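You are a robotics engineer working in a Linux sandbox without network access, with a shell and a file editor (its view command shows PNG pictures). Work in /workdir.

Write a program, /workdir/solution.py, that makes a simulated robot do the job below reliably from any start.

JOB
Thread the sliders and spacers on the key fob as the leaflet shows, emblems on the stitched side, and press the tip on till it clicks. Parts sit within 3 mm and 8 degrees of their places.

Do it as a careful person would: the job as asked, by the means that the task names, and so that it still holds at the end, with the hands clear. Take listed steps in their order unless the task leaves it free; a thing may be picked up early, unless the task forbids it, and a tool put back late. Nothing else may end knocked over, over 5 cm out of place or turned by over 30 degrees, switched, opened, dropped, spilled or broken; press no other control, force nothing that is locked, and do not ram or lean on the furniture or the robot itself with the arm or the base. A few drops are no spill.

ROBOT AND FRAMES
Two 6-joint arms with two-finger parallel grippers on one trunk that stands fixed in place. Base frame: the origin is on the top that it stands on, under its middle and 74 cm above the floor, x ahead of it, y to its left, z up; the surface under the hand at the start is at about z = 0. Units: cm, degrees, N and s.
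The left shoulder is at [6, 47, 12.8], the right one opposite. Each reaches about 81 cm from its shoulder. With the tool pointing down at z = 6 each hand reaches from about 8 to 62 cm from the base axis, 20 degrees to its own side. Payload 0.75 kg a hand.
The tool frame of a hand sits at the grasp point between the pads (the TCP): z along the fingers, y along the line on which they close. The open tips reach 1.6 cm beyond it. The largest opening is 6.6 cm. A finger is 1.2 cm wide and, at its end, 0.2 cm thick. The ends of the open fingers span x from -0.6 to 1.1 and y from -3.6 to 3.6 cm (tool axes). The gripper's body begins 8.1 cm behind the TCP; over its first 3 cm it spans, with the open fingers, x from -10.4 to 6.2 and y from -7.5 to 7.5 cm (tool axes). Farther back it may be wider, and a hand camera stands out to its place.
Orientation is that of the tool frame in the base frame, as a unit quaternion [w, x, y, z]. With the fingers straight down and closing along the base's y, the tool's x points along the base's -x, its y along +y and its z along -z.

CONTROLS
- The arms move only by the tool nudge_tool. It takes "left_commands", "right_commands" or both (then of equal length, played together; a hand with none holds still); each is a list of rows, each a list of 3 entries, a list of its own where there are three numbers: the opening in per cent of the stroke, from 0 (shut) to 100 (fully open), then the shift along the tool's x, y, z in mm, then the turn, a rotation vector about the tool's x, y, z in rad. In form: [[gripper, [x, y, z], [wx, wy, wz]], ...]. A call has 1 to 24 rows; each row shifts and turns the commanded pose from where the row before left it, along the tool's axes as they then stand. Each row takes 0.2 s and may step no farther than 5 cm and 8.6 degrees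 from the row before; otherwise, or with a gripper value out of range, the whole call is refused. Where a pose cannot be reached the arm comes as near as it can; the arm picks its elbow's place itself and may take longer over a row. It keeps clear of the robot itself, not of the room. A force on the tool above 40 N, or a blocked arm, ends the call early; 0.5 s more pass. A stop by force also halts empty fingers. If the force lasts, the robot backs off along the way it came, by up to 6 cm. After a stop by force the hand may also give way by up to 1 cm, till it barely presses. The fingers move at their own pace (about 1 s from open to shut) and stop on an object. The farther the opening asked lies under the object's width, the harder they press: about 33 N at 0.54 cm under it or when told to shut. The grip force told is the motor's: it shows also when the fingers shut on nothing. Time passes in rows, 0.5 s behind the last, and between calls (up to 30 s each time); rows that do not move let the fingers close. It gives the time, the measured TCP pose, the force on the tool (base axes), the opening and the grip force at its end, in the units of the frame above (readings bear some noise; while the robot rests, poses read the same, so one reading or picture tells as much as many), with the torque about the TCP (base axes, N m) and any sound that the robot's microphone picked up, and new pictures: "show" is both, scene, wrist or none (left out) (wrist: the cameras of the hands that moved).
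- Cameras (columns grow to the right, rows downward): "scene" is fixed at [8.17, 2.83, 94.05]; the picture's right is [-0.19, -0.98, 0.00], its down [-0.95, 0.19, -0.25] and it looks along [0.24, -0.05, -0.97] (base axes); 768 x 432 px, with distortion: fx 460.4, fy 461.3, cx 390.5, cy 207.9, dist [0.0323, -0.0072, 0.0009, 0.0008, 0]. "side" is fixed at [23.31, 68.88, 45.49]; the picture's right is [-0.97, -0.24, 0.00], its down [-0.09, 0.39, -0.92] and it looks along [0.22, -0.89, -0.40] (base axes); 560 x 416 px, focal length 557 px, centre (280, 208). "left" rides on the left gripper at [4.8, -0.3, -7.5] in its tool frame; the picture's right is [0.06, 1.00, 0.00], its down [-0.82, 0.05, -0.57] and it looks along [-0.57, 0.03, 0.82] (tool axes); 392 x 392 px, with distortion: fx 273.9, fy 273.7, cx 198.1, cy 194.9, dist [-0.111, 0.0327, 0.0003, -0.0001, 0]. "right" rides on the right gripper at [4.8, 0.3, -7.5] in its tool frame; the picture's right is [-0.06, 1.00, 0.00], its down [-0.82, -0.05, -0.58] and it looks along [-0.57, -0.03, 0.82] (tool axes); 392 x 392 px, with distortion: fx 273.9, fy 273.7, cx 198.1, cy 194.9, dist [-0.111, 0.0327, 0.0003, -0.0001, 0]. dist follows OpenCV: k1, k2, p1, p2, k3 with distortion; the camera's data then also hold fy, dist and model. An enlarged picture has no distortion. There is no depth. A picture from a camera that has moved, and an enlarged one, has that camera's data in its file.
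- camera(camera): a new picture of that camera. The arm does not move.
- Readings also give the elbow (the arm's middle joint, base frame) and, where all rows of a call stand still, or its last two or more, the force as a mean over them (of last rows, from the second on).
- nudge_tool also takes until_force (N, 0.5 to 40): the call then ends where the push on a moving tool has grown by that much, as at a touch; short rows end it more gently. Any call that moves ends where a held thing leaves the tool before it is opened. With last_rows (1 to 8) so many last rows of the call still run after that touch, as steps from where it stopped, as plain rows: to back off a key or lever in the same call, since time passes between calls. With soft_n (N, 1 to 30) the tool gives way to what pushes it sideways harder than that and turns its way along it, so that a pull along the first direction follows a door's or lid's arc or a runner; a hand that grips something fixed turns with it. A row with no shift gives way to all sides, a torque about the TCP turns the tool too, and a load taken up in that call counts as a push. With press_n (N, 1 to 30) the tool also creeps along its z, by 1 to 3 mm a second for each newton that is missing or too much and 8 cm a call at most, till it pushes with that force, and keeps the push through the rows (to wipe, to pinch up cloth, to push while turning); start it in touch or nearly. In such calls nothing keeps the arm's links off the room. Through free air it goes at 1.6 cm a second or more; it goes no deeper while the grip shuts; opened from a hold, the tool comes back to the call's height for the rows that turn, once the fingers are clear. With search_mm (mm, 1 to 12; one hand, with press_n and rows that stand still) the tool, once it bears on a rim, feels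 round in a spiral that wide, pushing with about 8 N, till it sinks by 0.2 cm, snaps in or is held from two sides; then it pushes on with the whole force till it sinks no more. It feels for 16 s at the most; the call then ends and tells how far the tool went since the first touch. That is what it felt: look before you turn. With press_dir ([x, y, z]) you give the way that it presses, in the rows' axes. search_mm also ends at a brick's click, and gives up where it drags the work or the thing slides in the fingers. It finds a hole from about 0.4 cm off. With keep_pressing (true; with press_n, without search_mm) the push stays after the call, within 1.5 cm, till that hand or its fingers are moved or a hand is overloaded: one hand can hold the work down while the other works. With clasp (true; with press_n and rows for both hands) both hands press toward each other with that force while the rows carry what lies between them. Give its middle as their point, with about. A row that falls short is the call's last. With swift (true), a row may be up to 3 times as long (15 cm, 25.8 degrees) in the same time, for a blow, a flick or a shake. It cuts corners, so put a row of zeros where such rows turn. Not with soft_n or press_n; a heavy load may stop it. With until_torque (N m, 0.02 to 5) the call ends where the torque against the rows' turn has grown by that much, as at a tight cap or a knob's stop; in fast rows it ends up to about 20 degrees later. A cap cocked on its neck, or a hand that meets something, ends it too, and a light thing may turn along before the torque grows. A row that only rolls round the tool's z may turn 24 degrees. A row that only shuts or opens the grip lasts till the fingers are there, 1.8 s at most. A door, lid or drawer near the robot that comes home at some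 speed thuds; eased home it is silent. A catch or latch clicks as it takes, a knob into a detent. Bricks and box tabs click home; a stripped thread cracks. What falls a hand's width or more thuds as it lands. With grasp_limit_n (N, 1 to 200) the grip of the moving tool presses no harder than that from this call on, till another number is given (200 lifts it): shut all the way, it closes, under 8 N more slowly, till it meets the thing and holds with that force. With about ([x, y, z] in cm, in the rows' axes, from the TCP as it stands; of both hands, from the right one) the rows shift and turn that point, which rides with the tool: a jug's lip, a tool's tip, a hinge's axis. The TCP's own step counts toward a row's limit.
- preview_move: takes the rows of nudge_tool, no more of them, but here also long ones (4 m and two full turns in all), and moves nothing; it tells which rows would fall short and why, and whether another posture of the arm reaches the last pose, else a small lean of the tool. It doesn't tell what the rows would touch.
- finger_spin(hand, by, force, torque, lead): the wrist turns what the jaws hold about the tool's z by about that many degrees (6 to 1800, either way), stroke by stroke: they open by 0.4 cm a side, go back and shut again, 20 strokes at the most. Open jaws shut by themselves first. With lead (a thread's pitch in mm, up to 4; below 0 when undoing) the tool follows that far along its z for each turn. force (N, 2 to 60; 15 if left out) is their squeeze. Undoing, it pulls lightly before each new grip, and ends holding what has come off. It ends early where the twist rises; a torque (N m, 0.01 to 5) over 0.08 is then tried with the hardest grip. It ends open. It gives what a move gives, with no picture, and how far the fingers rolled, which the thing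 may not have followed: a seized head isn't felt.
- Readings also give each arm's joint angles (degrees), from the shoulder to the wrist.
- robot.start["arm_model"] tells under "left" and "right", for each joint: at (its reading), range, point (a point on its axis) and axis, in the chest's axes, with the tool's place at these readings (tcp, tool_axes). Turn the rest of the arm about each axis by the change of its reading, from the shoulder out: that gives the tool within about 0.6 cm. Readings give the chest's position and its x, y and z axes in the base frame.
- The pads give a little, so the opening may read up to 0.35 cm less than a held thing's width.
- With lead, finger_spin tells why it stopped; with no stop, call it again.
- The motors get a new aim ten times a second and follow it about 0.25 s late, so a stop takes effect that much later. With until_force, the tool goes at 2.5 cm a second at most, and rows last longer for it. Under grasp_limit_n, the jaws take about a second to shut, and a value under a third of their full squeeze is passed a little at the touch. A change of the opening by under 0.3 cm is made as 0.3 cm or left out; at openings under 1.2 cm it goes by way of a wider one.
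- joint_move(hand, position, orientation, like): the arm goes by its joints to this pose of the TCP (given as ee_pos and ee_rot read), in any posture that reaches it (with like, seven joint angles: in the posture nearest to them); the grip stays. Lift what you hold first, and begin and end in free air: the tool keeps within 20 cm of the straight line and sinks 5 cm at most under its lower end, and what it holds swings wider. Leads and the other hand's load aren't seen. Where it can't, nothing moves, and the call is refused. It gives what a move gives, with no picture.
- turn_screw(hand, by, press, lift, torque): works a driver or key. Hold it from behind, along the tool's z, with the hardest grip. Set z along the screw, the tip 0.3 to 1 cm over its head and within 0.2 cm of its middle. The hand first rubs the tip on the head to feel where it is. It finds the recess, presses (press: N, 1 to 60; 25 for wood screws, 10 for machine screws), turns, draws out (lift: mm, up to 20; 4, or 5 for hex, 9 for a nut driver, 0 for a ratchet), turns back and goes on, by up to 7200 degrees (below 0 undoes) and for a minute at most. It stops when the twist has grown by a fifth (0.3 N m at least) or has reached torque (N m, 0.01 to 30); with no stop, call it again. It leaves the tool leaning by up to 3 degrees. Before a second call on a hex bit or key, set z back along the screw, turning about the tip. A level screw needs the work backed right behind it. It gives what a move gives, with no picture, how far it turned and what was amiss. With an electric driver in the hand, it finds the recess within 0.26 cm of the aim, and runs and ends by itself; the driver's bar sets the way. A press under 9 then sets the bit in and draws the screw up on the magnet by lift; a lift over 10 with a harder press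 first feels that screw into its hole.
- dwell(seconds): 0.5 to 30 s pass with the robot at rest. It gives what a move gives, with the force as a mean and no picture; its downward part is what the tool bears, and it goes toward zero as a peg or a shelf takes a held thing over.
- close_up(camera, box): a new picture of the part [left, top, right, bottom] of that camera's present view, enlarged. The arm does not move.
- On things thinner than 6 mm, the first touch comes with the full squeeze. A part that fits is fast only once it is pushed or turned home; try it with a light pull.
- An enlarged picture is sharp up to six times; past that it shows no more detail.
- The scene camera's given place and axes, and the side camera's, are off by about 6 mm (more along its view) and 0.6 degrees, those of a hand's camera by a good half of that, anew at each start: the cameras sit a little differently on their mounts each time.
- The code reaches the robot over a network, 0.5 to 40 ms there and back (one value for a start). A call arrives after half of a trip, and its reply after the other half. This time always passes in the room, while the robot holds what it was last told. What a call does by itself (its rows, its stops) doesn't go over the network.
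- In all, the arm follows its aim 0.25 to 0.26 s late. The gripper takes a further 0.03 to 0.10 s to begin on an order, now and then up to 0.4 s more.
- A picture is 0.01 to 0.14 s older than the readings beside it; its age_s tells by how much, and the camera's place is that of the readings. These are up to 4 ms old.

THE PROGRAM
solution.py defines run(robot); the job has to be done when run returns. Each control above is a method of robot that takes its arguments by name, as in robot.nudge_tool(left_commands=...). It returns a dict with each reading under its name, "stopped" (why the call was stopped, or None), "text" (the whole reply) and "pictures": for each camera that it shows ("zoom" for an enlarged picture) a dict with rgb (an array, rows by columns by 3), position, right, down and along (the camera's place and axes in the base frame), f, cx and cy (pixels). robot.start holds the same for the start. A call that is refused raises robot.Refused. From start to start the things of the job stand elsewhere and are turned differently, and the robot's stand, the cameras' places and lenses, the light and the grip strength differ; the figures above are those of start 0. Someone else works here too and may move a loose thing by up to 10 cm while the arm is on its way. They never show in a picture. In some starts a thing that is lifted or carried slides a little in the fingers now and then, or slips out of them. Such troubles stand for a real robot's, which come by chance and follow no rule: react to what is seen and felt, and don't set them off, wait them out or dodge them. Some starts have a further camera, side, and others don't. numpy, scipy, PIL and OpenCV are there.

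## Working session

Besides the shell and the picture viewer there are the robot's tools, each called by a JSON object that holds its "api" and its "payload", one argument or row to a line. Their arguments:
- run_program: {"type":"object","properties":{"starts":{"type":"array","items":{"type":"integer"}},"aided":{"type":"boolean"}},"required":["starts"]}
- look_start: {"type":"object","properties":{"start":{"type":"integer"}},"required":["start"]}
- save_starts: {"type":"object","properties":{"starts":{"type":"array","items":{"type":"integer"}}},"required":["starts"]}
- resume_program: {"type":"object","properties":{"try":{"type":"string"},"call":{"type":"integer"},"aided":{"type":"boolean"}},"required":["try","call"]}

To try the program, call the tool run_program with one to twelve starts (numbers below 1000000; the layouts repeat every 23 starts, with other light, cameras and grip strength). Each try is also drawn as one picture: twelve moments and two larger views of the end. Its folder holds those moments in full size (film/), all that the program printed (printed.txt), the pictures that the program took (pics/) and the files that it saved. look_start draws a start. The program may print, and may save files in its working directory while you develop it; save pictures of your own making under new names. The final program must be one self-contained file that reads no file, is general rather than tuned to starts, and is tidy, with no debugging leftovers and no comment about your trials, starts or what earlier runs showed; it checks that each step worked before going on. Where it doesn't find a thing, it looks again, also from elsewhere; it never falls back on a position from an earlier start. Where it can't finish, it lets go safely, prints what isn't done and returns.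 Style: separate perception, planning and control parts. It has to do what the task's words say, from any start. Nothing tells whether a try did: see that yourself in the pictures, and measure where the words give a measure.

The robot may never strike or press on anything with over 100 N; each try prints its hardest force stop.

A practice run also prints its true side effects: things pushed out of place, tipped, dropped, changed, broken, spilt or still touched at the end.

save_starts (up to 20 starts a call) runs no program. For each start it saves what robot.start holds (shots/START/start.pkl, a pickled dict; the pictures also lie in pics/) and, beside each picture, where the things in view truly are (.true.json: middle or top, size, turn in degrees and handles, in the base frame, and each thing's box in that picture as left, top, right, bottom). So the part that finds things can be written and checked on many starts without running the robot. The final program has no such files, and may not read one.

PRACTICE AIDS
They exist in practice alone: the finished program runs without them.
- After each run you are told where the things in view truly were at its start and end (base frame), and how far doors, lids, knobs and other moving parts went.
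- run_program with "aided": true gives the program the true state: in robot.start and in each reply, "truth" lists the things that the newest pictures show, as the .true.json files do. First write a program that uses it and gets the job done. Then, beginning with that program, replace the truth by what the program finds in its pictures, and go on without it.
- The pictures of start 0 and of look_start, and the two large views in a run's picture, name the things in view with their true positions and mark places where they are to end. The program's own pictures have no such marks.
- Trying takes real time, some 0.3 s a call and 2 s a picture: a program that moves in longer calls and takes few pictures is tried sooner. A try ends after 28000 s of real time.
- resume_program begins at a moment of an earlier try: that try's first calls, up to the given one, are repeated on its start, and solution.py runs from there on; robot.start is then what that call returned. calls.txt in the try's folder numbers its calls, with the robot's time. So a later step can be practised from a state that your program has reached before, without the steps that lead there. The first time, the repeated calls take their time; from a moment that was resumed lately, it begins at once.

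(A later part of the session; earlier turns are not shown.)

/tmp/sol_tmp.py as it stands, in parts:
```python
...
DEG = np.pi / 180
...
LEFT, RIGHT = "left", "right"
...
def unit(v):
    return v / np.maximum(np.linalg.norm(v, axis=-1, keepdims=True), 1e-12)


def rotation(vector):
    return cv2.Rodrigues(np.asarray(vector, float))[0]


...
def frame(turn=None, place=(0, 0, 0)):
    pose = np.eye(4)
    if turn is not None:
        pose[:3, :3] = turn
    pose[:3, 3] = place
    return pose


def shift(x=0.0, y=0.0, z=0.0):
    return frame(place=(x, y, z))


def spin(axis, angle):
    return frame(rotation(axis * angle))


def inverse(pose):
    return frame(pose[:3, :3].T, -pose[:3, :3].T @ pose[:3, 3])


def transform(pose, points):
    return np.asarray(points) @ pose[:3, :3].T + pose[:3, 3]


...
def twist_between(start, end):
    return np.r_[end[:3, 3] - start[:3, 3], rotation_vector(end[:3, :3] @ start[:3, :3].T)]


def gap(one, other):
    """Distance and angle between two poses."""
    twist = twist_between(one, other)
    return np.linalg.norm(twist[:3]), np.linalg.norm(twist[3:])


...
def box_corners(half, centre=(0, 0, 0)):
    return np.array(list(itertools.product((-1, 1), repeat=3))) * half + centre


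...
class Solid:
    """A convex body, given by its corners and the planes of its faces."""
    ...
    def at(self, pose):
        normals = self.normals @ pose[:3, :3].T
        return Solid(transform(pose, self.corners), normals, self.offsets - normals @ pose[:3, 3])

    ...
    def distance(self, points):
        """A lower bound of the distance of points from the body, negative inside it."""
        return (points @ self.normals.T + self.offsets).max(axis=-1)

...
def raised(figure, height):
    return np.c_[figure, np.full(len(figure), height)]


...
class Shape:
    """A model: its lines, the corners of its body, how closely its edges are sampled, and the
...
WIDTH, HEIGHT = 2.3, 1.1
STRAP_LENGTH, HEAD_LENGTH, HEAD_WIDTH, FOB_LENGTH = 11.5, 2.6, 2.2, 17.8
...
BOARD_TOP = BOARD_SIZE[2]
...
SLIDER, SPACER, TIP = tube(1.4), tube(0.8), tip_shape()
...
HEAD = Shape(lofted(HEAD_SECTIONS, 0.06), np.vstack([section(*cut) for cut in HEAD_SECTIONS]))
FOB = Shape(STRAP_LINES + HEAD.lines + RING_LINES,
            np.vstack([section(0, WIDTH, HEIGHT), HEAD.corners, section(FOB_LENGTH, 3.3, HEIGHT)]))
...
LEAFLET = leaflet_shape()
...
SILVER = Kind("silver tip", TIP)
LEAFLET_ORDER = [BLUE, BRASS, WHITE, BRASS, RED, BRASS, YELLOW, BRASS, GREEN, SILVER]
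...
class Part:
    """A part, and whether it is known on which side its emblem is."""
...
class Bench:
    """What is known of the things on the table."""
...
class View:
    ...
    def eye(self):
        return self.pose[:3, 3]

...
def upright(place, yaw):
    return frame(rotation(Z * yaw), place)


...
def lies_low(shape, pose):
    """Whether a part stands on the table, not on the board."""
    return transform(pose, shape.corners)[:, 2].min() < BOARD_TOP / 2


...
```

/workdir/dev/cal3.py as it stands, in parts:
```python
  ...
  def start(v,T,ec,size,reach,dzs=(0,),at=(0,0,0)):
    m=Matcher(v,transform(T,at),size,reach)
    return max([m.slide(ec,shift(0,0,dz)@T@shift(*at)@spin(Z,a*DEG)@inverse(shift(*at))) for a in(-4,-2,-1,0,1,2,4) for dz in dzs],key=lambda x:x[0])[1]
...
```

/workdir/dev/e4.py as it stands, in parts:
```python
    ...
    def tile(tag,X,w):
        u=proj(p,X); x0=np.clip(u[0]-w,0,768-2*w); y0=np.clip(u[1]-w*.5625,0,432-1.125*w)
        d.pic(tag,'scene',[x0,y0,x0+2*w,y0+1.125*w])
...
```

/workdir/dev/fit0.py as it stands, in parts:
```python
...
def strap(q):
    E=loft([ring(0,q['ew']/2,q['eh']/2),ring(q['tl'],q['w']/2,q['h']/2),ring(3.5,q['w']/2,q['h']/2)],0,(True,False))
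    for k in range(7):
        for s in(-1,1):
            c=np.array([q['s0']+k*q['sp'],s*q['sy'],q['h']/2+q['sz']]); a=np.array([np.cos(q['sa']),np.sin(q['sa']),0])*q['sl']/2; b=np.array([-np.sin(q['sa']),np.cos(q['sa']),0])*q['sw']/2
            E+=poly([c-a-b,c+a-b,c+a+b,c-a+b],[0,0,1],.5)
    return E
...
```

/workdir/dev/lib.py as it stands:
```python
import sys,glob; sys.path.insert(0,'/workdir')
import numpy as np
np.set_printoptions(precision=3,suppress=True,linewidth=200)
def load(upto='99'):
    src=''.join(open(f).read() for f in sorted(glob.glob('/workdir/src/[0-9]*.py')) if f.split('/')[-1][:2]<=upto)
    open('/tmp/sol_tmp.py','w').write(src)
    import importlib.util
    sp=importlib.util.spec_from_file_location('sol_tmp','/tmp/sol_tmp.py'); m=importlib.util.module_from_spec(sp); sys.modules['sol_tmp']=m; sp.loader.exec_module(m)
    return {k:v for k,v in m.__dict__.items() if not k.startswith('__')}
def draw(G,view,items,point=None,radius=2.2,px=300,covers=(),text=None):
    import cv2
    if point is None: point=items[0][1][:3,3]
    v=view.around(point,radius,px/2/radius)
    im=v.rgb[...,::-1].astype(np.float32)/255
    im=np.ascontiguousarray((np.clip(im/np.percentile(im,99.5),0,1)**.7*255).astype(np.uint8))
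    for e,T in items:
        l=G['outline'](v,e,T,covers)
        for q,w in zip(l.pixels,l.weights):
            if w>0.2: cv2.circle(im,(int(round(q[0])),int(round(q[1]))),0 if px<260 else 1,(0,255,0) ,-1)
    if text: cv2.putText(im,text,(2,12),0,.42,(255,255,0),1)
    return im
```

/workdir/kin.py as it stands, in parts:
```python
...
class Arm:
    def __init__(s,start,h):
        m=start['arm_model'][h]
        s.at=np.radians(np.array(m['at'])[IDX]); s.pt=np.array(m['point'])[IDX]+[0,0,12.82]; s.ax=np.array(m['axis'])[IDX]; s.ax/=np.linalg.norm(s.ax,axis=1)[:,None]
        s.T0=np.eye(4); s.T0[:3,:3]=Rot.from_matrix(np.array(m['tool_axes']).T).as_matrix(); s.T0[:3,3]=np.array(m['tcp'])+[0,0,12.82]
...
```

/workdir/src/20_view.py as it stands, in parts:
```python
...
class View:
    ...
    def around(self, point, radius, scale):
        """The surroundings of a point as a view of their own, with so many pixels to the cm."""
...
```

```bash
cd /workdir && cat > src/12_hand.py <<'EOF'


# The hand, in the tool frame. PAD is the middle of the line on which the finger ends bear.
STROKE = 6.6
PAD = np.array([0.285, 0.0, 1.6])
DOWN = np.diag([-1.0, 1.0, -1.0])
BODY_BOXES = [((3.2, 7.5, 1.6), (0, 0, -9.3)), ((1.5, 2.0, 1.5), (4.8, 0, -8.6)),
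              ((4.1, 2.3, 2.2), (-7, 0, -11.3)), ((3.5, 3.5, 6.0), (0, 0, -16.5))]
BODY_SOLIDS = [Solid.around(box_corners(*box)) for box in BODY_BOXES]
BODY_POINTS = np.vstack([np.array(list(itertools.product((-1, 0, 1), repeat=3))) * half + centre
                         for half, centre in BODY_BOXES])


def finger_points(side, backs):
    """Points on a shut finger, at these distances behind its end."""
    return np.array([(x, side * y, PAD[2] - back) for back in backs
                     for x in np.linspace(-0.22 - 0.33 * back, 0.79 + 0.3 * back, 3)
                     for y in (0.094 * back, 0.16 + 0.45 * back)])


FINGER_BACKS = (0, 0.3, 0.6, 0.9, 1.2, 1.6, 2.0, 2.6, 3.4, 4.5, 6.0)
FINGER_POINTS = np.vstack([finger_points(side, FINGER_BACKS) for side in (-1, 1)])
FINGER_TRAVEL = np.repeat([-Y / 2, Y / 2], len(FINGER_POINTS) // 2, axis=0)
FINGER_SOLIDS = {side: Solid.around(finger_points(side, (0, 6))) for side in (-1, 1)}


def finger_solids(pose, opening):
    return [solid.at(pose @ shift(y=side * opening / 2)) for side, solid in FINGER_SOLIDS.items()]


def hand_solids(pose, opening):
    return finger_solids(pose, opening) + [solid.at(pose) for solid in BODY_SOLIDS]


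def finger_shape(opening):
    """The edges of the fingers that stand out against the table in the hand's own camera."""
    face, lines = unit(X - Z), []
    for side in (-1, 1):
        near, far, outer, far_back, outer_back = np.array([
            (0.79, -0.01, 1.6), (-0.22, -0.01, 1.6), (0.79, 0.14, 1.6),
            (-1.37, 0.32, -1.9), (1.11, 1.275, -0.4)]) * (1, side, 1) + side * opening / 2 * Y
        lines += [(start, end, face, face, 0.0, 1.0) for start, end in
                  ((near, far), (near, outer), (far, far_back), (outer, outer_back))]
    return Shape(lines)
EOF
cat > src/30_kinematics.py <<'EOF'


# ======================================================================== kinematics

class Linkage:
    """The geometry of one arm.

    Its joints are the turn of the arm's plane, the upper arm's angle from the vertical, the
    elbow's bend, the forearm's roll, the wrist's bend and the hand's roll.
    """
    LOWEST = np.array([-120, -60, 28, -100, 14, -166]) * DEG
    HIGHEST = np.array([120, 77, 150, 100, 120, 166]) * DEG

    def __init__(self, start, hand):
        model = start["arm_model"][hand]
        shoulder, elbow, wrist = np.array(model["point"])[[1, 3, 5]]
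        self.hand = hand
        self.shoulder = shoulder + start["chest position"]
        self.upper, self.fore, self.tool = np.linalg.norm(
            [elbow - shoulder, wrist - elbow, model["tcp"] - wrist], axis=1)

    def joints(self, poses):
        """The joints for one tool pose or many. Out of reach, the elbow is straight."""
        turn = poses[..., :3, :3]
        wrist = poses[..., :3, 3] - self.tool * turn[..., 2] - self.shoulder
        span = np.linalg.norm(wrist, axis=-1)
        plane = np.arctan2(wrist[..., 1], wrist[..., 0])
        slope = np.arccos(wrist[..., 2] / span)
        at_shoulder, at_wrist = (
            np.arccos(np.clip((near ** 2 + span ** 2 - far ** 2) / (2 * near * span), -1, 1))
            for near, far in ((self.upper, self.fore), (self.fore, self.upper)))
        forearm = Rotation.from_euler("ZY", np.stack([plane, slope + at_wrist], axis=-1)).as_matrix()
        rest = np.swapaxes(forearm, -1, -2) @ turn
        return np.stack([plane, slope - at_shoulder, at_shoulder + at_wrist,
                         np.arctan2(rest[..., 1, 2], rest[..., 0, 2]),
                         np.arccos(np.clip(rest[..., 2, 2], -1, 1)),
                         np.arctan2(rest[..., 2, 1], -rest[..., 2, 0])], axis=-1)

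    def pose(self, joints):
        plane, upper, elbow, roll, bend, twirl = joints
        return (frame(place=self.shoulder) @ spin(Z, plane) @ spin(Y, upper) @ shift(z=self.upper)
                @ spin(Y, elbow) @ shift(z=self.fore) @ spin(Z, roll) @ spin(Y, bend)
                @ spin(Z, twirl) @ shift(z=self.tool))

    def jacobian(self, joints):
        pose, step = self.pose(joints), 1e-4
        return np.array([twist_between(pose, self.pose(joints + step * axis)) / step
                         for axis in np.eye(6)]).T

    def ease(self, poses):
        """How far the joints stay within their comfortable ranges; negative beyond them."""
        joints = self.joints(poses)
        return np.minimum(joints - self.LOWEST, self.HIGHEST - joints).min(axis=-1)
EOF
cat > src/40_planning.py <<'EOF'


# ======================================================================== planning
#
# A hand leans about the line on which it closes. With a positive lean its camera is low.

LEANS = np.array([-34, -20, 0, 12, 25, 35, 45]) * DEG
THREADING_LEANS = np.array([15, 25, 35]) * DEG
HOLDING_LEANS = np.array([35, 42]) * DEG
HOVER = 3.5
TRAVEL_HEIGHT = 6.0
RUN_UP = 1.5
PARKED = {LEFT: frame(DOWN, (26, 48, 22)), RIGHT: frame(DOWN, (26, -48, 22))}


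def placed(poses, points):
    """Points of the tool frame at each of many poses."""
    return points @ np.swapaxes(poses[:, :3, :3], 1, 2) + poses[:, None, :3, 3]


def shortfall(value, wanted):
    return np.maximum(1 - value / wanted, 0)


def hand_costs(linkage, poses, openings, floor, low, tall, squeeze=0.0):
    """How awkward each pose of a hand is; infinite out of reach or in a collision.

    The fingers may pass close by the low things. The whole hand keeps well clear of the tall.
    """
    ease = linkage.ease(poses)
    costs = np.full(len(poses), np.inf)
    chosen = np.flatnonzero(ease > 0)
    if not len(chosen):
        return costs
    openings = np.broadcast_to(openings, len(poses))[chosen]
    fingers = placed(poses[chosen], FINGER_POINTS + openings[:, None, None] * FINGER_TRAVEL)
    body = placed(poses[chosen], BODY_POINTS)
    finger_room, body_room = np.full(len(chosen), 9.0), body[..., 2].min(axis=1) - floor
    for solid in low:
        near = np.flatnonzero(solid.distance(poses[chosen, :3, 3]) < 14)
        finger_room[near] = np.minimum(finger_room[near], solid.distance(fingers[near]).min(axis=1))
        body_room[near] = np.minimum(body_room[near], solid.distance(body[near]).min(axis=1))
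    for solid in tall:
        body_room = np.minimum(body_room, solid.distance(body).min(axis=1) - 0.8)
        finger_room = np.minimum(finger_room, solid.distance(fingers).min(axis=1) - 0.4)
    cost = (4 * shortfall(finger_room, 0.45) + 3 * shortfall(body_room, 2.2)
            + 2 * shortfall(ease[chosen], 15 * DEG) ** 2)
    costs[chosen] = np.where((finger_room > 0.05 - squeeze) & (body_room > 0.7), cost, np.inf)
    return costs


@dataclass
class Grasp:
    hand: str
    pose: np.ndarray
    width: float
    opening: float
    cost: float

    def relative_to(self, pose):
        return inverse(self.pose) @ pose


def lean_of(pose):
    return np.arctan2(-pose[2, 0], -pose[2, 2])


def pad_pose(closing, lean, pad):
    """The tool pose that closes along this line, leans so, and has its pad point there."""
    down = unit(closing * closing[2] - Z)
    turn = np.c_[np.cross(closing, down), closing, down] @ rotation(-lean * Y)
    return frame(turn, pad - turn @ PAD)


def grasp_pose(shape, pose, closing, lean, along=0.0, aside=0.0):
    """Where the tool is when it grasps a resting shape a little below its middle."""
    corners = transform(pose, shape.corners)
    pad = corners.mean(axis=0) if shape is not TIP else transform(pose, 0.2 * X)
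    pad = pad + along * unit(np.cross(Z, closing)) + aside * closing
    pad[2] = max(pad[2] - 0.15, corners[:, 2].min() + 0.18 + 0.5 * abs(np.sin(lean)))
    return pad_pose(closing, lean, pad)


def floor_under(shape, pose):
    return 0.0 if lies_low(shape, pose) else BOARD_TOP


def turns_to_go(kind, up):
    """How many quarter turns a part that has this side up is from lying flat, emblem up."""
    if kind.figure is None:
        return int(abs(up[2]) < 0.95)
    return 0 if up[2] > 0.95 else 2 if up[2] < -0.95 else 1


def threading_closings(kind, pose):
    """The lines along which the right hand may close, with the hole ahead and the camera behind."""
    if turns_to_go(kind, pose[2, :3]):
        return []
    across = unit(np.cross(Z, pose[:3, 0]))
    return [across] if kind.shape is TIP else [across, -across]


@dataclass
class Move:
    """A part is grasped, and let go with the tool at the release pose, to come to rest."""
    part: Part
    grasp: Grasp
    release: np.ndarray
    rest: np.ndarray
    cost: float


class Planner:
    """Chooses grasps, places and paths from what is known of the bench."""

    def __init__(self, linkages, bench):
        self.linkages, self.bench = linkages, bench

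    def obstacles(self, floor, but=(), fob=True):
        """The low things that a hand above this floor has to mind."""
        bench = self.bench
        low = [part.solid for part in bench.loose if part not in but]
        low += [FOB.solid.at(bench.fob)] if fob else []
        return low + ([bench.board_solid] if floor < BOARD_TOP else [])

    def tall(self, *more):
        return [LEAFLET.solid.at(self.bench.leaflet), *more]

    def grasps(self, hand, shape, pose, closings, leans, low, tall, squeeze=0.0):
        """For each line of closing and each lean, the best grasp, if there is one."""
        found = []
        for closing in closings:
            corners = transform(pose, shape.corners)
            width = np.ptp(corners @ closing)
            spare = max(np.ptp(corners @ unit(np.cross(Z, closing))) / 2 - 0.55, 0.15)
            ways = list(itertools.product(
                (0, -spare, spare), ((0.7, 0), (0.45, 0), (0.5, -0.3), (0.5, 0.3), (0.25, 0))))
            poses = np.array([grasp_pose(shape, pose, closing, lean, along, aside)
                              for lean in leans for along, (_, aside) in ways])
            openings = np.tile([width + 2 * play for _, (play, _) in ways], len(leans))
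            costs = hand_costs(self.linkages[hand], poses, openings, floor_under(shape, pose),
                               low, tall, squeeze)
            costs += np.tile([0.8 * (along != 0) + 2 * (0.7 - play) + 1.5 * abs(aside)
                              for along, (play, aside) in ways], len(leans))
            costs[self.linkages[hand].ease(shift(z=TRAVEL_HEIGHT) @ poses) < -4 * DEG] = np.inf
            best = costs.reshape(len(leans), -1).argmin(axis=1) + len(ways) * np.arange(len(leans))
            found += [Grasp(hand, poses[i], width, openings[i], costs[i])
                      for i in best if np.isfinite(costs[i])]
        return sorted(found, key=lambda grasp: grasp.cost)

    def fob_grasp(self, fob, low):
        """How the left hand holds the fob's head, leaning away from the strap."""
        found = self.grasps(LEFT, HEAD, fob, [-unit(np.cross(Z, fob[:3, 0]))], HOLDING_LEANS,
                            low, self.tall())
        return min(found, key=lambda grasp: grasp.cost + lean_of(grasp.pose), default=None)

    def threading_poses(self, fob):
        """Where the right hand goes when it threads a part."""
        closing = unit(np.cross(Z, fob[:3, 0]))
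        return np.array([grasp_pose(SLIDER, fob @ shift(x), closing, lean)
                         for lean in THREADING_LEANS[[0, -1]] for x in (-3.5, -1.5, 0.5, 2.5)])

    def holding_solids(self):
        grasp = self.fob_grasp(self.bench.fob, [])
        return hand_solids(grasp.pose, HEAD_WIDTH) if grasp else []

    def lane(self, fob):
        """The room on the board that the fingers of both hands need about the fob."""
        return Solid.around(box_corners((11.4, 2.9, 3), (6.6, 0, 0))).at(fob)

    def in_the_lane(self, fob):
        lane = self.lane(fob)
        return [part for part in self.bench.loose if lane.distance(part.solid.corners).min() < 0]

    def threading_grasp(self, part, holding):
        """The best grasp from which the right hand can thread a part, if there is one."""
        floor = floor_under(part.kind.shape, part.pose)
        found = self.grasps(RIGHT, part.kind.shape, part.pose,
                            threading_closings(part.kind, part.pose), THREADING_LEANS,
                            self.obstacles(floor, [part]), self.tall(*holding))
        for grasp in found:
            grasp.cost += 2 * abs(lean_of(grasp.pose) - THREADING_LEANS[1])
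            grasp.cost += 0.1 * abs(self.linkages[RIGHT].joints(grasp.pose)[5])
        return min((grasp for grasp in found if grasp.cost < 2.5),
                   key=lambda grasp: grasp.cost, default=None)

    def any_grasps(self, part, low, squeeze=0.0):
        axes = [axis for axis in part.pose[:3, :3].T if abs(axis[2]) < 0.35]
        closings = axes + [-axis for axis in axes]
        return [grasp for hand in self.linkages
                for grasp in self.grasps(hand, part.kind.shape, part.pose, closings, LEANS,
                                         low, self.tall(), squeeze)]

    def free_spots(self, part):
        """Spots on the board with room to put a part down and take it again, and their costs."""
        bench = self.bench
        grid = itertools.product(np.arange(-11.25, 12, 2.5), np.arange(-27, 28, 2.0))
        spots = transform(bench.board, raised(np.array(list(grid)), BOARD_TOP / 2))
        room = np.full(len(spots), 9.0)
        for other in bench.loose:
            if other is not part:
                room = np.minimum(room, np.linalg.norm((spots - other.place)[:, :2], axis=1))
        costs = 8 * shortfall(room, 4.4) + 0.03 * np.linalg.norm(spots - bench.fob[:3, 3], axis=1)
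        free = (room > 3.2) & (self.lane(bench.fob).distance(spots + Z) > 1.7)
        return spots[free], costs[free]

    def next_step_costs(self, kind, rests, holding):
        """How awkward it is to go on with a part from each of these poses."""
        first = rests[0]
        poses = []
        if not turns_to_go(kind, first[2, :3]):
            hands, tall = [RIGHT], self.tall(*holding)
            poses = [grasp_pose(kind.shape, first, closing, THREADING_LEANS[1])
                     for closing in threading_closings(kind, first)]
        else:
            hands, tall = list(self.linkages), self.tall()
            level = first[:3, 2] if abs(first[2, 2]) < 0.5 else first[:3, 0]
            closing = unit(np.cross(level, Z))
            poses = [grasp_pose(kind.shape, first, closing, LEANS[-1])]
        costs = [hand_costs(self.linkages[hand], rests @ inverse(first) @ pose, WIDTH + 1.4,
                            BOARD_TOP, [], tall) for hand in hands for pose in poses]
        return np.minimum(np.min(costs, axis=0), 6.0)

    def landings(self, part, held):
        """The ways to put down a part so held: turns to go, lean at release and lean at rest."""
        half = np.ptp(part.kind.shape.corners, axis=0) / 2
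        found = []
        for up in np.vstack([np.eye(3), -np.eye(3)]):
            in_tool = held[:3, :3] @ up
            if abs(in_tool[1]) > 0.3:
                continue
            exact = np.arctan2(-in_tool[0], -in_tool[2])
            lean = np.clip(exact, LEANS[0], LEANS[-1])
            tipping = np.arctan2(np.abs(np.cross(held[1, :3], up)) @ half, np.abs(up) @ half)
            if abs(exact - lean) < 0.55 * tipping:
                found.append((turns_to_go(part.kind, up), lean, exact))
        return found

    def placement(self, part, grasp, held, holding):
        """The best place to put down a part that is held so, turned as far as helps."""
        landings = self.landings(part, held)
        spots, spot_costs = self.free_spots(part)
        if not landings or not len(spots):
            return None
        turns, lean, exact = min(landings, key=lambda way: (way[0], abs(way[1] - way[2])))
        linkage = self.linkages[grasp.hand]
        shape = part.kind.shape

        def on_board(lean):
            tool = frame(DOWN) @ spin(Y, -lean)
            lowest = min(transform(tool @ held, shape.corners)[:, 2].min(),
                         transform(tool, FINGER_POINTS)[:, 2].min())
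            return shift(*-(tool @ held)[:2, 3], -lowest) @ tool

        yaws = np.arange(0, 360, 30) * DEG
        places = np.tile([spin(Z, yaw) for yaw in yaws], (len(spots), 1, 1))
        places[:, :3, 3] = np.repeat(spots, len(yaws), axis=0)
        releases, rests = places @ on_board(lean), places @ on_board(exact) @ held
        costs = np.repeat(spot_costs, len(yaws)) + 2 * shortfall(linkage.ease(releases), 15 * DEG)
        costs += 0.15 * np.abs(linkage.joints(releases)[:, 5] - linkage.joints(grasp.pose)[5])
        costs[linkage.ease(releases) < 0] = np.inf
        chosen = np.argsort(costs + 0.5 * (turns == 0) * np.minimum(
            np.linalg.norm(places[:, :2, 3] - self.linkages[RIGHT].shoulder[:2], axis=1) - 55, 20).clip(0))[:300]
        costs = costs[chosen] + self.next_step_costs(part.kind, rests[chosen], holding)
        costs += hand_costs(linkage, releases[chosen], grasp.width + 1.0, BOARD_TOP,
                            self.obstacles(BOARD_TOP, [part]), self.tall())
        best = costs.argmin()
        cost = costs[best] + grasp.cost + 9 * turns + 4 * abs(exact - lean) + 0.5 * abs(lean)
        if not np.isfinite(cost):
            return None
        return Move(part, grasp, releases[chosen[best]], rests[chosen[best]], cost)

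    def move(self, part):
        """A move that brings a part, or a neighbour that is in its way, nearer to being threaded."""
        floor = floor_under(part.kind.shape, part.pose)
        found = self.any_grasps(part, self.obstacles(floor, [part]))
        if not found:
            neighbours = [other for other in self.bench.loose if other is not part
                          and np.linalg.norm(other.place - part.place) < 4.5]
            for other in neighbours:
                low = self.obstacles(floor_under(other.kind.shape, other.pose), [other])
                if self.any_grasps(other, low):
                    return self.move(other)
            found = self.any_grasps(part, self.obstacles(floor, [part]), squeeze=0.4)

        def promise(grasp):
            ways = self.landings(part, grasp.relative_to(part.pose))
            return grasp.cost + min((9 * turns + 4 * abs(exact - lean) + 0.5 * abs(lean)
                                     for turns, lean, exact in ways), default=np.inf)

        holding, best = self.holding_solids(), None
        for grasp in sorted(found, key=promise)[:16]:
            if best and promise(grasp) > best.cost - 1.0:
                break
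            move = self.placement(part, grasp, grasp.relative_to(part.pose), holding)
            if move and (best is None or move.cost < best.cost):
                best = move
        return best

    def sweep(self, hand, start, end):
        """Poses on a straight line, turning as the joints would."""
        linkage = self.linkages[hand]
        first, last = linkage.joints(start), linkage.joints(end)
        count = int(max(gap(start, end)[0] / 3.5, np.abs(last - first).max() / (7.5 * DEG))) + 1
        poses = []
        for share in np.arange(1, count + 1) / count:
            turn = linkage.pose(first + share * (last - first))[:3, :3]
            pad = (1 - share) * transform(start, PAD) + share * transform(end, PAD)
            poses.append(frame(turn, pad - turn @ PAD))
        return poses[:-1] + [end]

    def route(self, hand, start, end, opening, tall):
        """A path that goes up, across and down, round the tall things."""
        def aloft(pose, height):
            return shift(z=max(height - transform(pose, PAD)[2], 0)) @ pose

        linkage = self.linkages[hand]
        home = unit((linkage.shoulder - (start[:3, 3] + end[:3, 3]) / 2) * (1, 1, 0))
        best = np.inf, None
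        for height, back in itertools.product((TRAVEL_HEIGHT, TRAVEL_HEIGHT + 6),
                                              (0 * X, 6 * home, -6 * X, 12 * home)):
            ends = [aloft(start, height), aloft(end, height)]
            stops = [ends[0], *(shift(*back) @ pose for pose in ends), ends[1]]
            across = [pose for pair in zip(stops, stops[1:]) if gap(*pair) > (1e-6, 1e-6)
                      for pose in self.sweep(hand, *pair)]
            poses = np.array([ends[0], *across])
            points = placed(poses, np.vstack([BODY_POINTS, FINGER_POINTS + opening * FINGER_TRAVEL]))
            room = np.min([solid.distance(points).min(axis=1) for solid in tall], axis=0)
            cost = shortfall(room.min(), np.clip(min(room[0], room[-1]), 0.5, 3.0))
            cost += 10 * max(min(linkage.ease(poses[[0, -1]]).min(), 0) - linkage.ease(poses).min(), 0)
            if cost < best[0] - 0.1:
                best = cost, [*poses, end]
            if cost < 0.15:
                break
        return best[1]
EOF
cat > dev/t4.py <<'EOF'
from lib import *
G=load('40'); globals().update(G)
import pickle,json,time,kin
def bench_of(s):
    tr=json.load(open(f'shots/{s}/pics/000_scene.true.json'))['things']; b=Bench(); K={k.name.split()[0]:k for k in LEAFLET_ORDER}
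    for t in tr:
        n=t['name']
        if 'board' in n: b.board=upright(t['centre'],(t['yaw']+90)*DEG)
        elif 'leaflet' in n: b.leaflet=upright(np.r_[t['centre'][:2],0],(t['yaw']+90)*DEG)@shift(-9.65)
        elif 'slider key' in n: b.fob=upright(np.r_[t['centre'][:2],1.95],t['yaw']*DEG)@shift(-8.9)
        elif 'duster' not in n and n.split()[0] in K:
            k=K[n.split()[0]]; h=np.ptp(t['foot_top_z']); T=upright(t['centre'],t['yaw']*DEG)
            if k is SILVER: T=T@spin(Z,np.pi)
            elif t['tilt']>80: T=T@(spin(X,np.pi/2) if h>2 else spin(Y,np.pi/2))
            elif t['tilt']>5: T=T@spin(X,t['tilt']*DEG)
            T[2,3]+=t['foot_top_z'][0]-transform(T,k.shape.corners)[:,2].min()
            b.loose.append(Part(k,T))
    return b
if __name__=='__main__':
  st=pickle.load(open('shots/0/start.pkl','rb')); L={h:Linkage(st,h) for h in (LEFT,RIGHT)}
  for h in L: print(L[h].joints(kin.pose(st,h))/DEG, st[h+'_joint angles'],gap(L[h].pose(L[h].joints(kin.pose(st,h))),kin.pose(st,h)))
  for s in [int(a) for a in sys.argv[1:]] or range(23):
    b=bench_of(s); P=Planner(L,b); t0=time.time(); hold=P.holding_solids(); g=P.fob_grasp(b.fob,P.obstacles(BOARD_TOP,fob=False)); out=[]
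    tc=hand_costs(L[RIGHT],P.threading_poses(b.fob),3.3,BOARD_TOP,[],P.tall(*hold))
    for it in range(30):
        todo=[p for p in b.loose if p in P.in_the_lane(b.fob) or not P.threading_grasp(p,hold)]
        if not todo: break
        m=P.move(todo[0])
        if m is None: out.append('NONE '+todo[0].kind.name+str(todo[0].place)); b.loose.remove(todo[0]); continue
        out.append(f"{m.part.kind.name[:3]}:{m.grasp.hand[0]}{lean_of(m.grasp.pose)/DEG:.0f}>{lean_of(m.release)/DEG:.0f}({m.grasp.cost:.1f},{m.cost:.1f})"); m.part.pose=m.rest
    print(s,len(b.loose),'by',round(b.board[1,3]),'hold',g and round(g.cost,1),'thr',tc.max().round(1),' '.join(out),round(time.time()-t0,1))
EOF
OMP_NUM_THREADS=1 python dev/t4.py
```

```text
[-53.188  34.815  42.424   0.049 103.587 -52.833] [53.2, 23.8, 0.0, 53.3, 0.0, 103.8, 52.8] (np.float64(1.2809491335957507e-14), np.float64(1.517402094527988e-16))
[50.902 21.254 66.702  0.007 92.939 50.444] [50.9, 10.0, 0.0, 77.9, 0.0, 93.0, 50.5] (np.float64(1.0048591735576161e-14), np.float64(1.6384077554003127e-16))
0 10 by -8 hold 0.0 thr inf blu:r-20>-20(0.8,1.2) bra:r-0>-0(3.0,12.3) bra:r45>-34(0.0,1.4) bra:l12>12(0.0,0.5) yel:r35>35(0.0,0.7) bra:r12>12(0.0,0.3) gre:r-20>-20(0.0,0.5) 4.5
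1 10 by 2 hold 0.0 thr inf whi:l-0>-0(0.0,0.3) red:l-0>-0(0.0,0.3) bra:l12>12(0.0,0.5) yel:l12>12(0.0,0.5) gre:l-20>-20(0.0,1.0) 2.2
2 10 by 2 hold 0.0 thr inf blu:l12>12(0.0,0.3) bra:l-0>-0(0.0,0.4) whi:l-20>45(2.5,5.2) bra:r12>12(9.1,9.4) bra:l12>12(0.0,0.4) yel:l12>12(0.0,0.7) bra:r-20>-20(0.0,0.5) gre:l-0>-0(0.0,1.1) 3.8
3 10 by 2 hold 0.0 thr inf blu:l-0>-0(0.0,0.2) bra:l-0>-0(0.0,0.4) whi:l12>12(0.0,0.5) bra:l-20>-20(2.6,3.2) bra:l12>12(0.0,1.0) yel:l-20>-20(0.0,1.1) gre:l-20>-20(0.0,0.7) 3.4
4 10 by 2 hold 0.0 thr inf whi:l-20>45(1.9,4.7) red:l0>-0(3.9,13.1) red:r45>-34(0.0,1.3) bra:l-0>-0(0.0,0.4) bra:l12>12(0.0,0.4) gre:l12>12(0.0,0.7) 2.3
5 10 by -8 hold 0.0 thr inf bra:l12>12(3.3,12.7) bra:l45>-34(0.0,1.5) bra:l25>25(6.7,7.4) bra:l25>25(0.0,1.6) yel:r12>12(3.8,4.1) gre:l-0>-0(0.0,2.3) 4.1
6 10 by 8 hold 0.0 thr inf bra:l-0>-0(0.0,0.2) bra:l-0>-0(0.0,0.3) yel:l-0>-0(3.8,13.1) yel:l45>-34(0.0,1.4) bra:l-0>-0(0.0,0.3) gre:l-0>-0(0.0,0.4) 2.0
7 10 by 2 hold 0.0 thr inf blu:l-0>-0(0.0,0.2) bra:l-0>-0(0.0,0.3) yel:l-0>-0(0.0,0.5) bra:l12>12(0.0,0.4) gre:l12>12(0.0,0.5) 2.0
8 10 by 5 hold 0.0 thr inf blu:l-0>-0(0.0,0.2) bra:l-20>-20(0.0,0.5) whi:l-0>-0(0.0,0.3) bra:l-0>-0(0.0,0.4) gre:l12>12(0.0,0.7) 1.9
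9 10 by 5 hold 0.0 thr inf blu:l-20>-20(0.0,0.4) bra:l-0>-0(0.0,0.4) whi:l-0>-0(0.1,0.5) bra:l-20>-20(2.9,12.4) bra:l45>-34(0.0,1.3) bra:l-0>-0(0.0,0.9) gre:l12>12(0.0,0.6) 2.4
10 10 by -2 hold 0.0 thr inf blu:l-0>-0(0.0,0.4) whi:l12>12(0.0,0.4) bra:l-0>-0(0.0,1.1) gre:l-20>-20(0.0,0.7) 2.2
11 10 by -4 hold 0.0 thr inf bra:l-0>-0(0.0,0.4) whi:r25>25(6.2,6.6) bra:l12>12(0.0,1.1) red:l-20>-20(5.2,7.1) bra:l-20>-20(0.0,1.1) yel:l25>25(0.0,0.8) gre:l-34>-34(0.0,0.9) 4.6
12 10 by 2 hold 0.0 thr inf bra:l-20>-20(0.8,1.2) whi:l-0>-0(0.0,0.2) bra:l-0>-0(0.0,0.4) yel:l12>12(0.1,0.5) bra:l12>12(0.0,0.8) gre:l-20>-20(0.0,0.7) 2.6
13 10 by 2 hold 0.0 thr inf bra:l12>12(0.0,0.3) bra:r-0>39(0.7,1.2) red:r-0>-0(5.6,5.9) bra:l-0>-0(0.0,0.4) gre:l-0>-0(0.0,1.1) 2.0
14 10 by 6 hold 0.0 thr inf blu:l-0>-0(0.0,0.2) bra:l-0>-0(0.0,0.3) whi:l-0>-0(0.0,0.3) bra:l-0>-0(0.0,0.4) bra:l12>12(0.0,0.6) red:r12>12(0.0,0.4) bra:l35>35(6.3,7.0) gre:l12>12(0.0,0.9) 3.3
15 10 by -8 hold 0.0 thr inf bra:l12>12(0.0,0.6) bra:r-0>-0(0.0,0.2) red:r-20>29(0.8,1.3) bra:l-34>-34(0.0,1.5) gre:l-0>-0(0.0,2.3) 4.0
16 10 by -1 hold 0.0 thr inf bra:l-0>-0(0.0,0.4) bra:l12>12(0.0,0.4) gre:l-0>-0(0.0,1.1) 1.7
17 10 by 2 hold 0.0 thr inf bra:l-20>-20(0.0,0.3) whi:l-0>-0(0.0,0.4) bra:l12>12(0.0,0.4) bra:l12>12(0.0,0.7) yel:r-20>-20(7.8,8.3) bra:l25>25(0.0,0.9) gre:l-0>-0(0.0,1.2) 3.8
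18 10 by -6 hold 0.0 thr inf blu:l25>25(0.0,0.4) bra:l12>12(0.0,0.4) red:r-20>-20(0.0,0.4) bra:l12>12(0.0,1.3) bra:r25>25(8.4,17.9) bra:r45>-34(0.0,1.4) gre:l-34>-34(0.0,1.0) 4.6
19 10 by 10 hold 0.0 thr inf blu:r35>35(1.6,2.2) bra:l-0>-0(0.0,0.2) whi:l-20>45(2.5,4.9) bra:l-0>-0(0.0,0.4) bra:l-0>-0(0.0,0.5) gre:l-0>-0(0.0,0.5) 2.0
20 10 by 8 hold 0.0 thr inf bra:l-0>-0(0.0,0.2) whi:l-0>-0(0.0,0.3) bra:l-0>-0(0.0,0.5) bra:l-0>-0(0.0,0.7) yel:l-0>-0(0.0,0.3) gre:l12>12(0.0,0.7) 2.1
21 10 by 10 hold 0.0 thr inf blu:l-0>-0(0.0,0.2) bra:l-0>-0(0.0,0.3) yel:l-0>-0(0.0,0.2) bra:l-20>-20(0.0,0.4) gre:l-0>-0(0.0,0.3) 1.7
22 10 by 12 hold 0.0 thr inf blu:l-20>-20(6.7,7.1) bra:l-0>-0(0.0,0.2) whi:l-0>-0(0.0,0.3) bra:r12>12(0.0,0.5) bra:l-0>-0(0.0,0.3) yel:l-0>-0(0.0,0.6) gre:l12>12(0.0,0.5) 2.4
```

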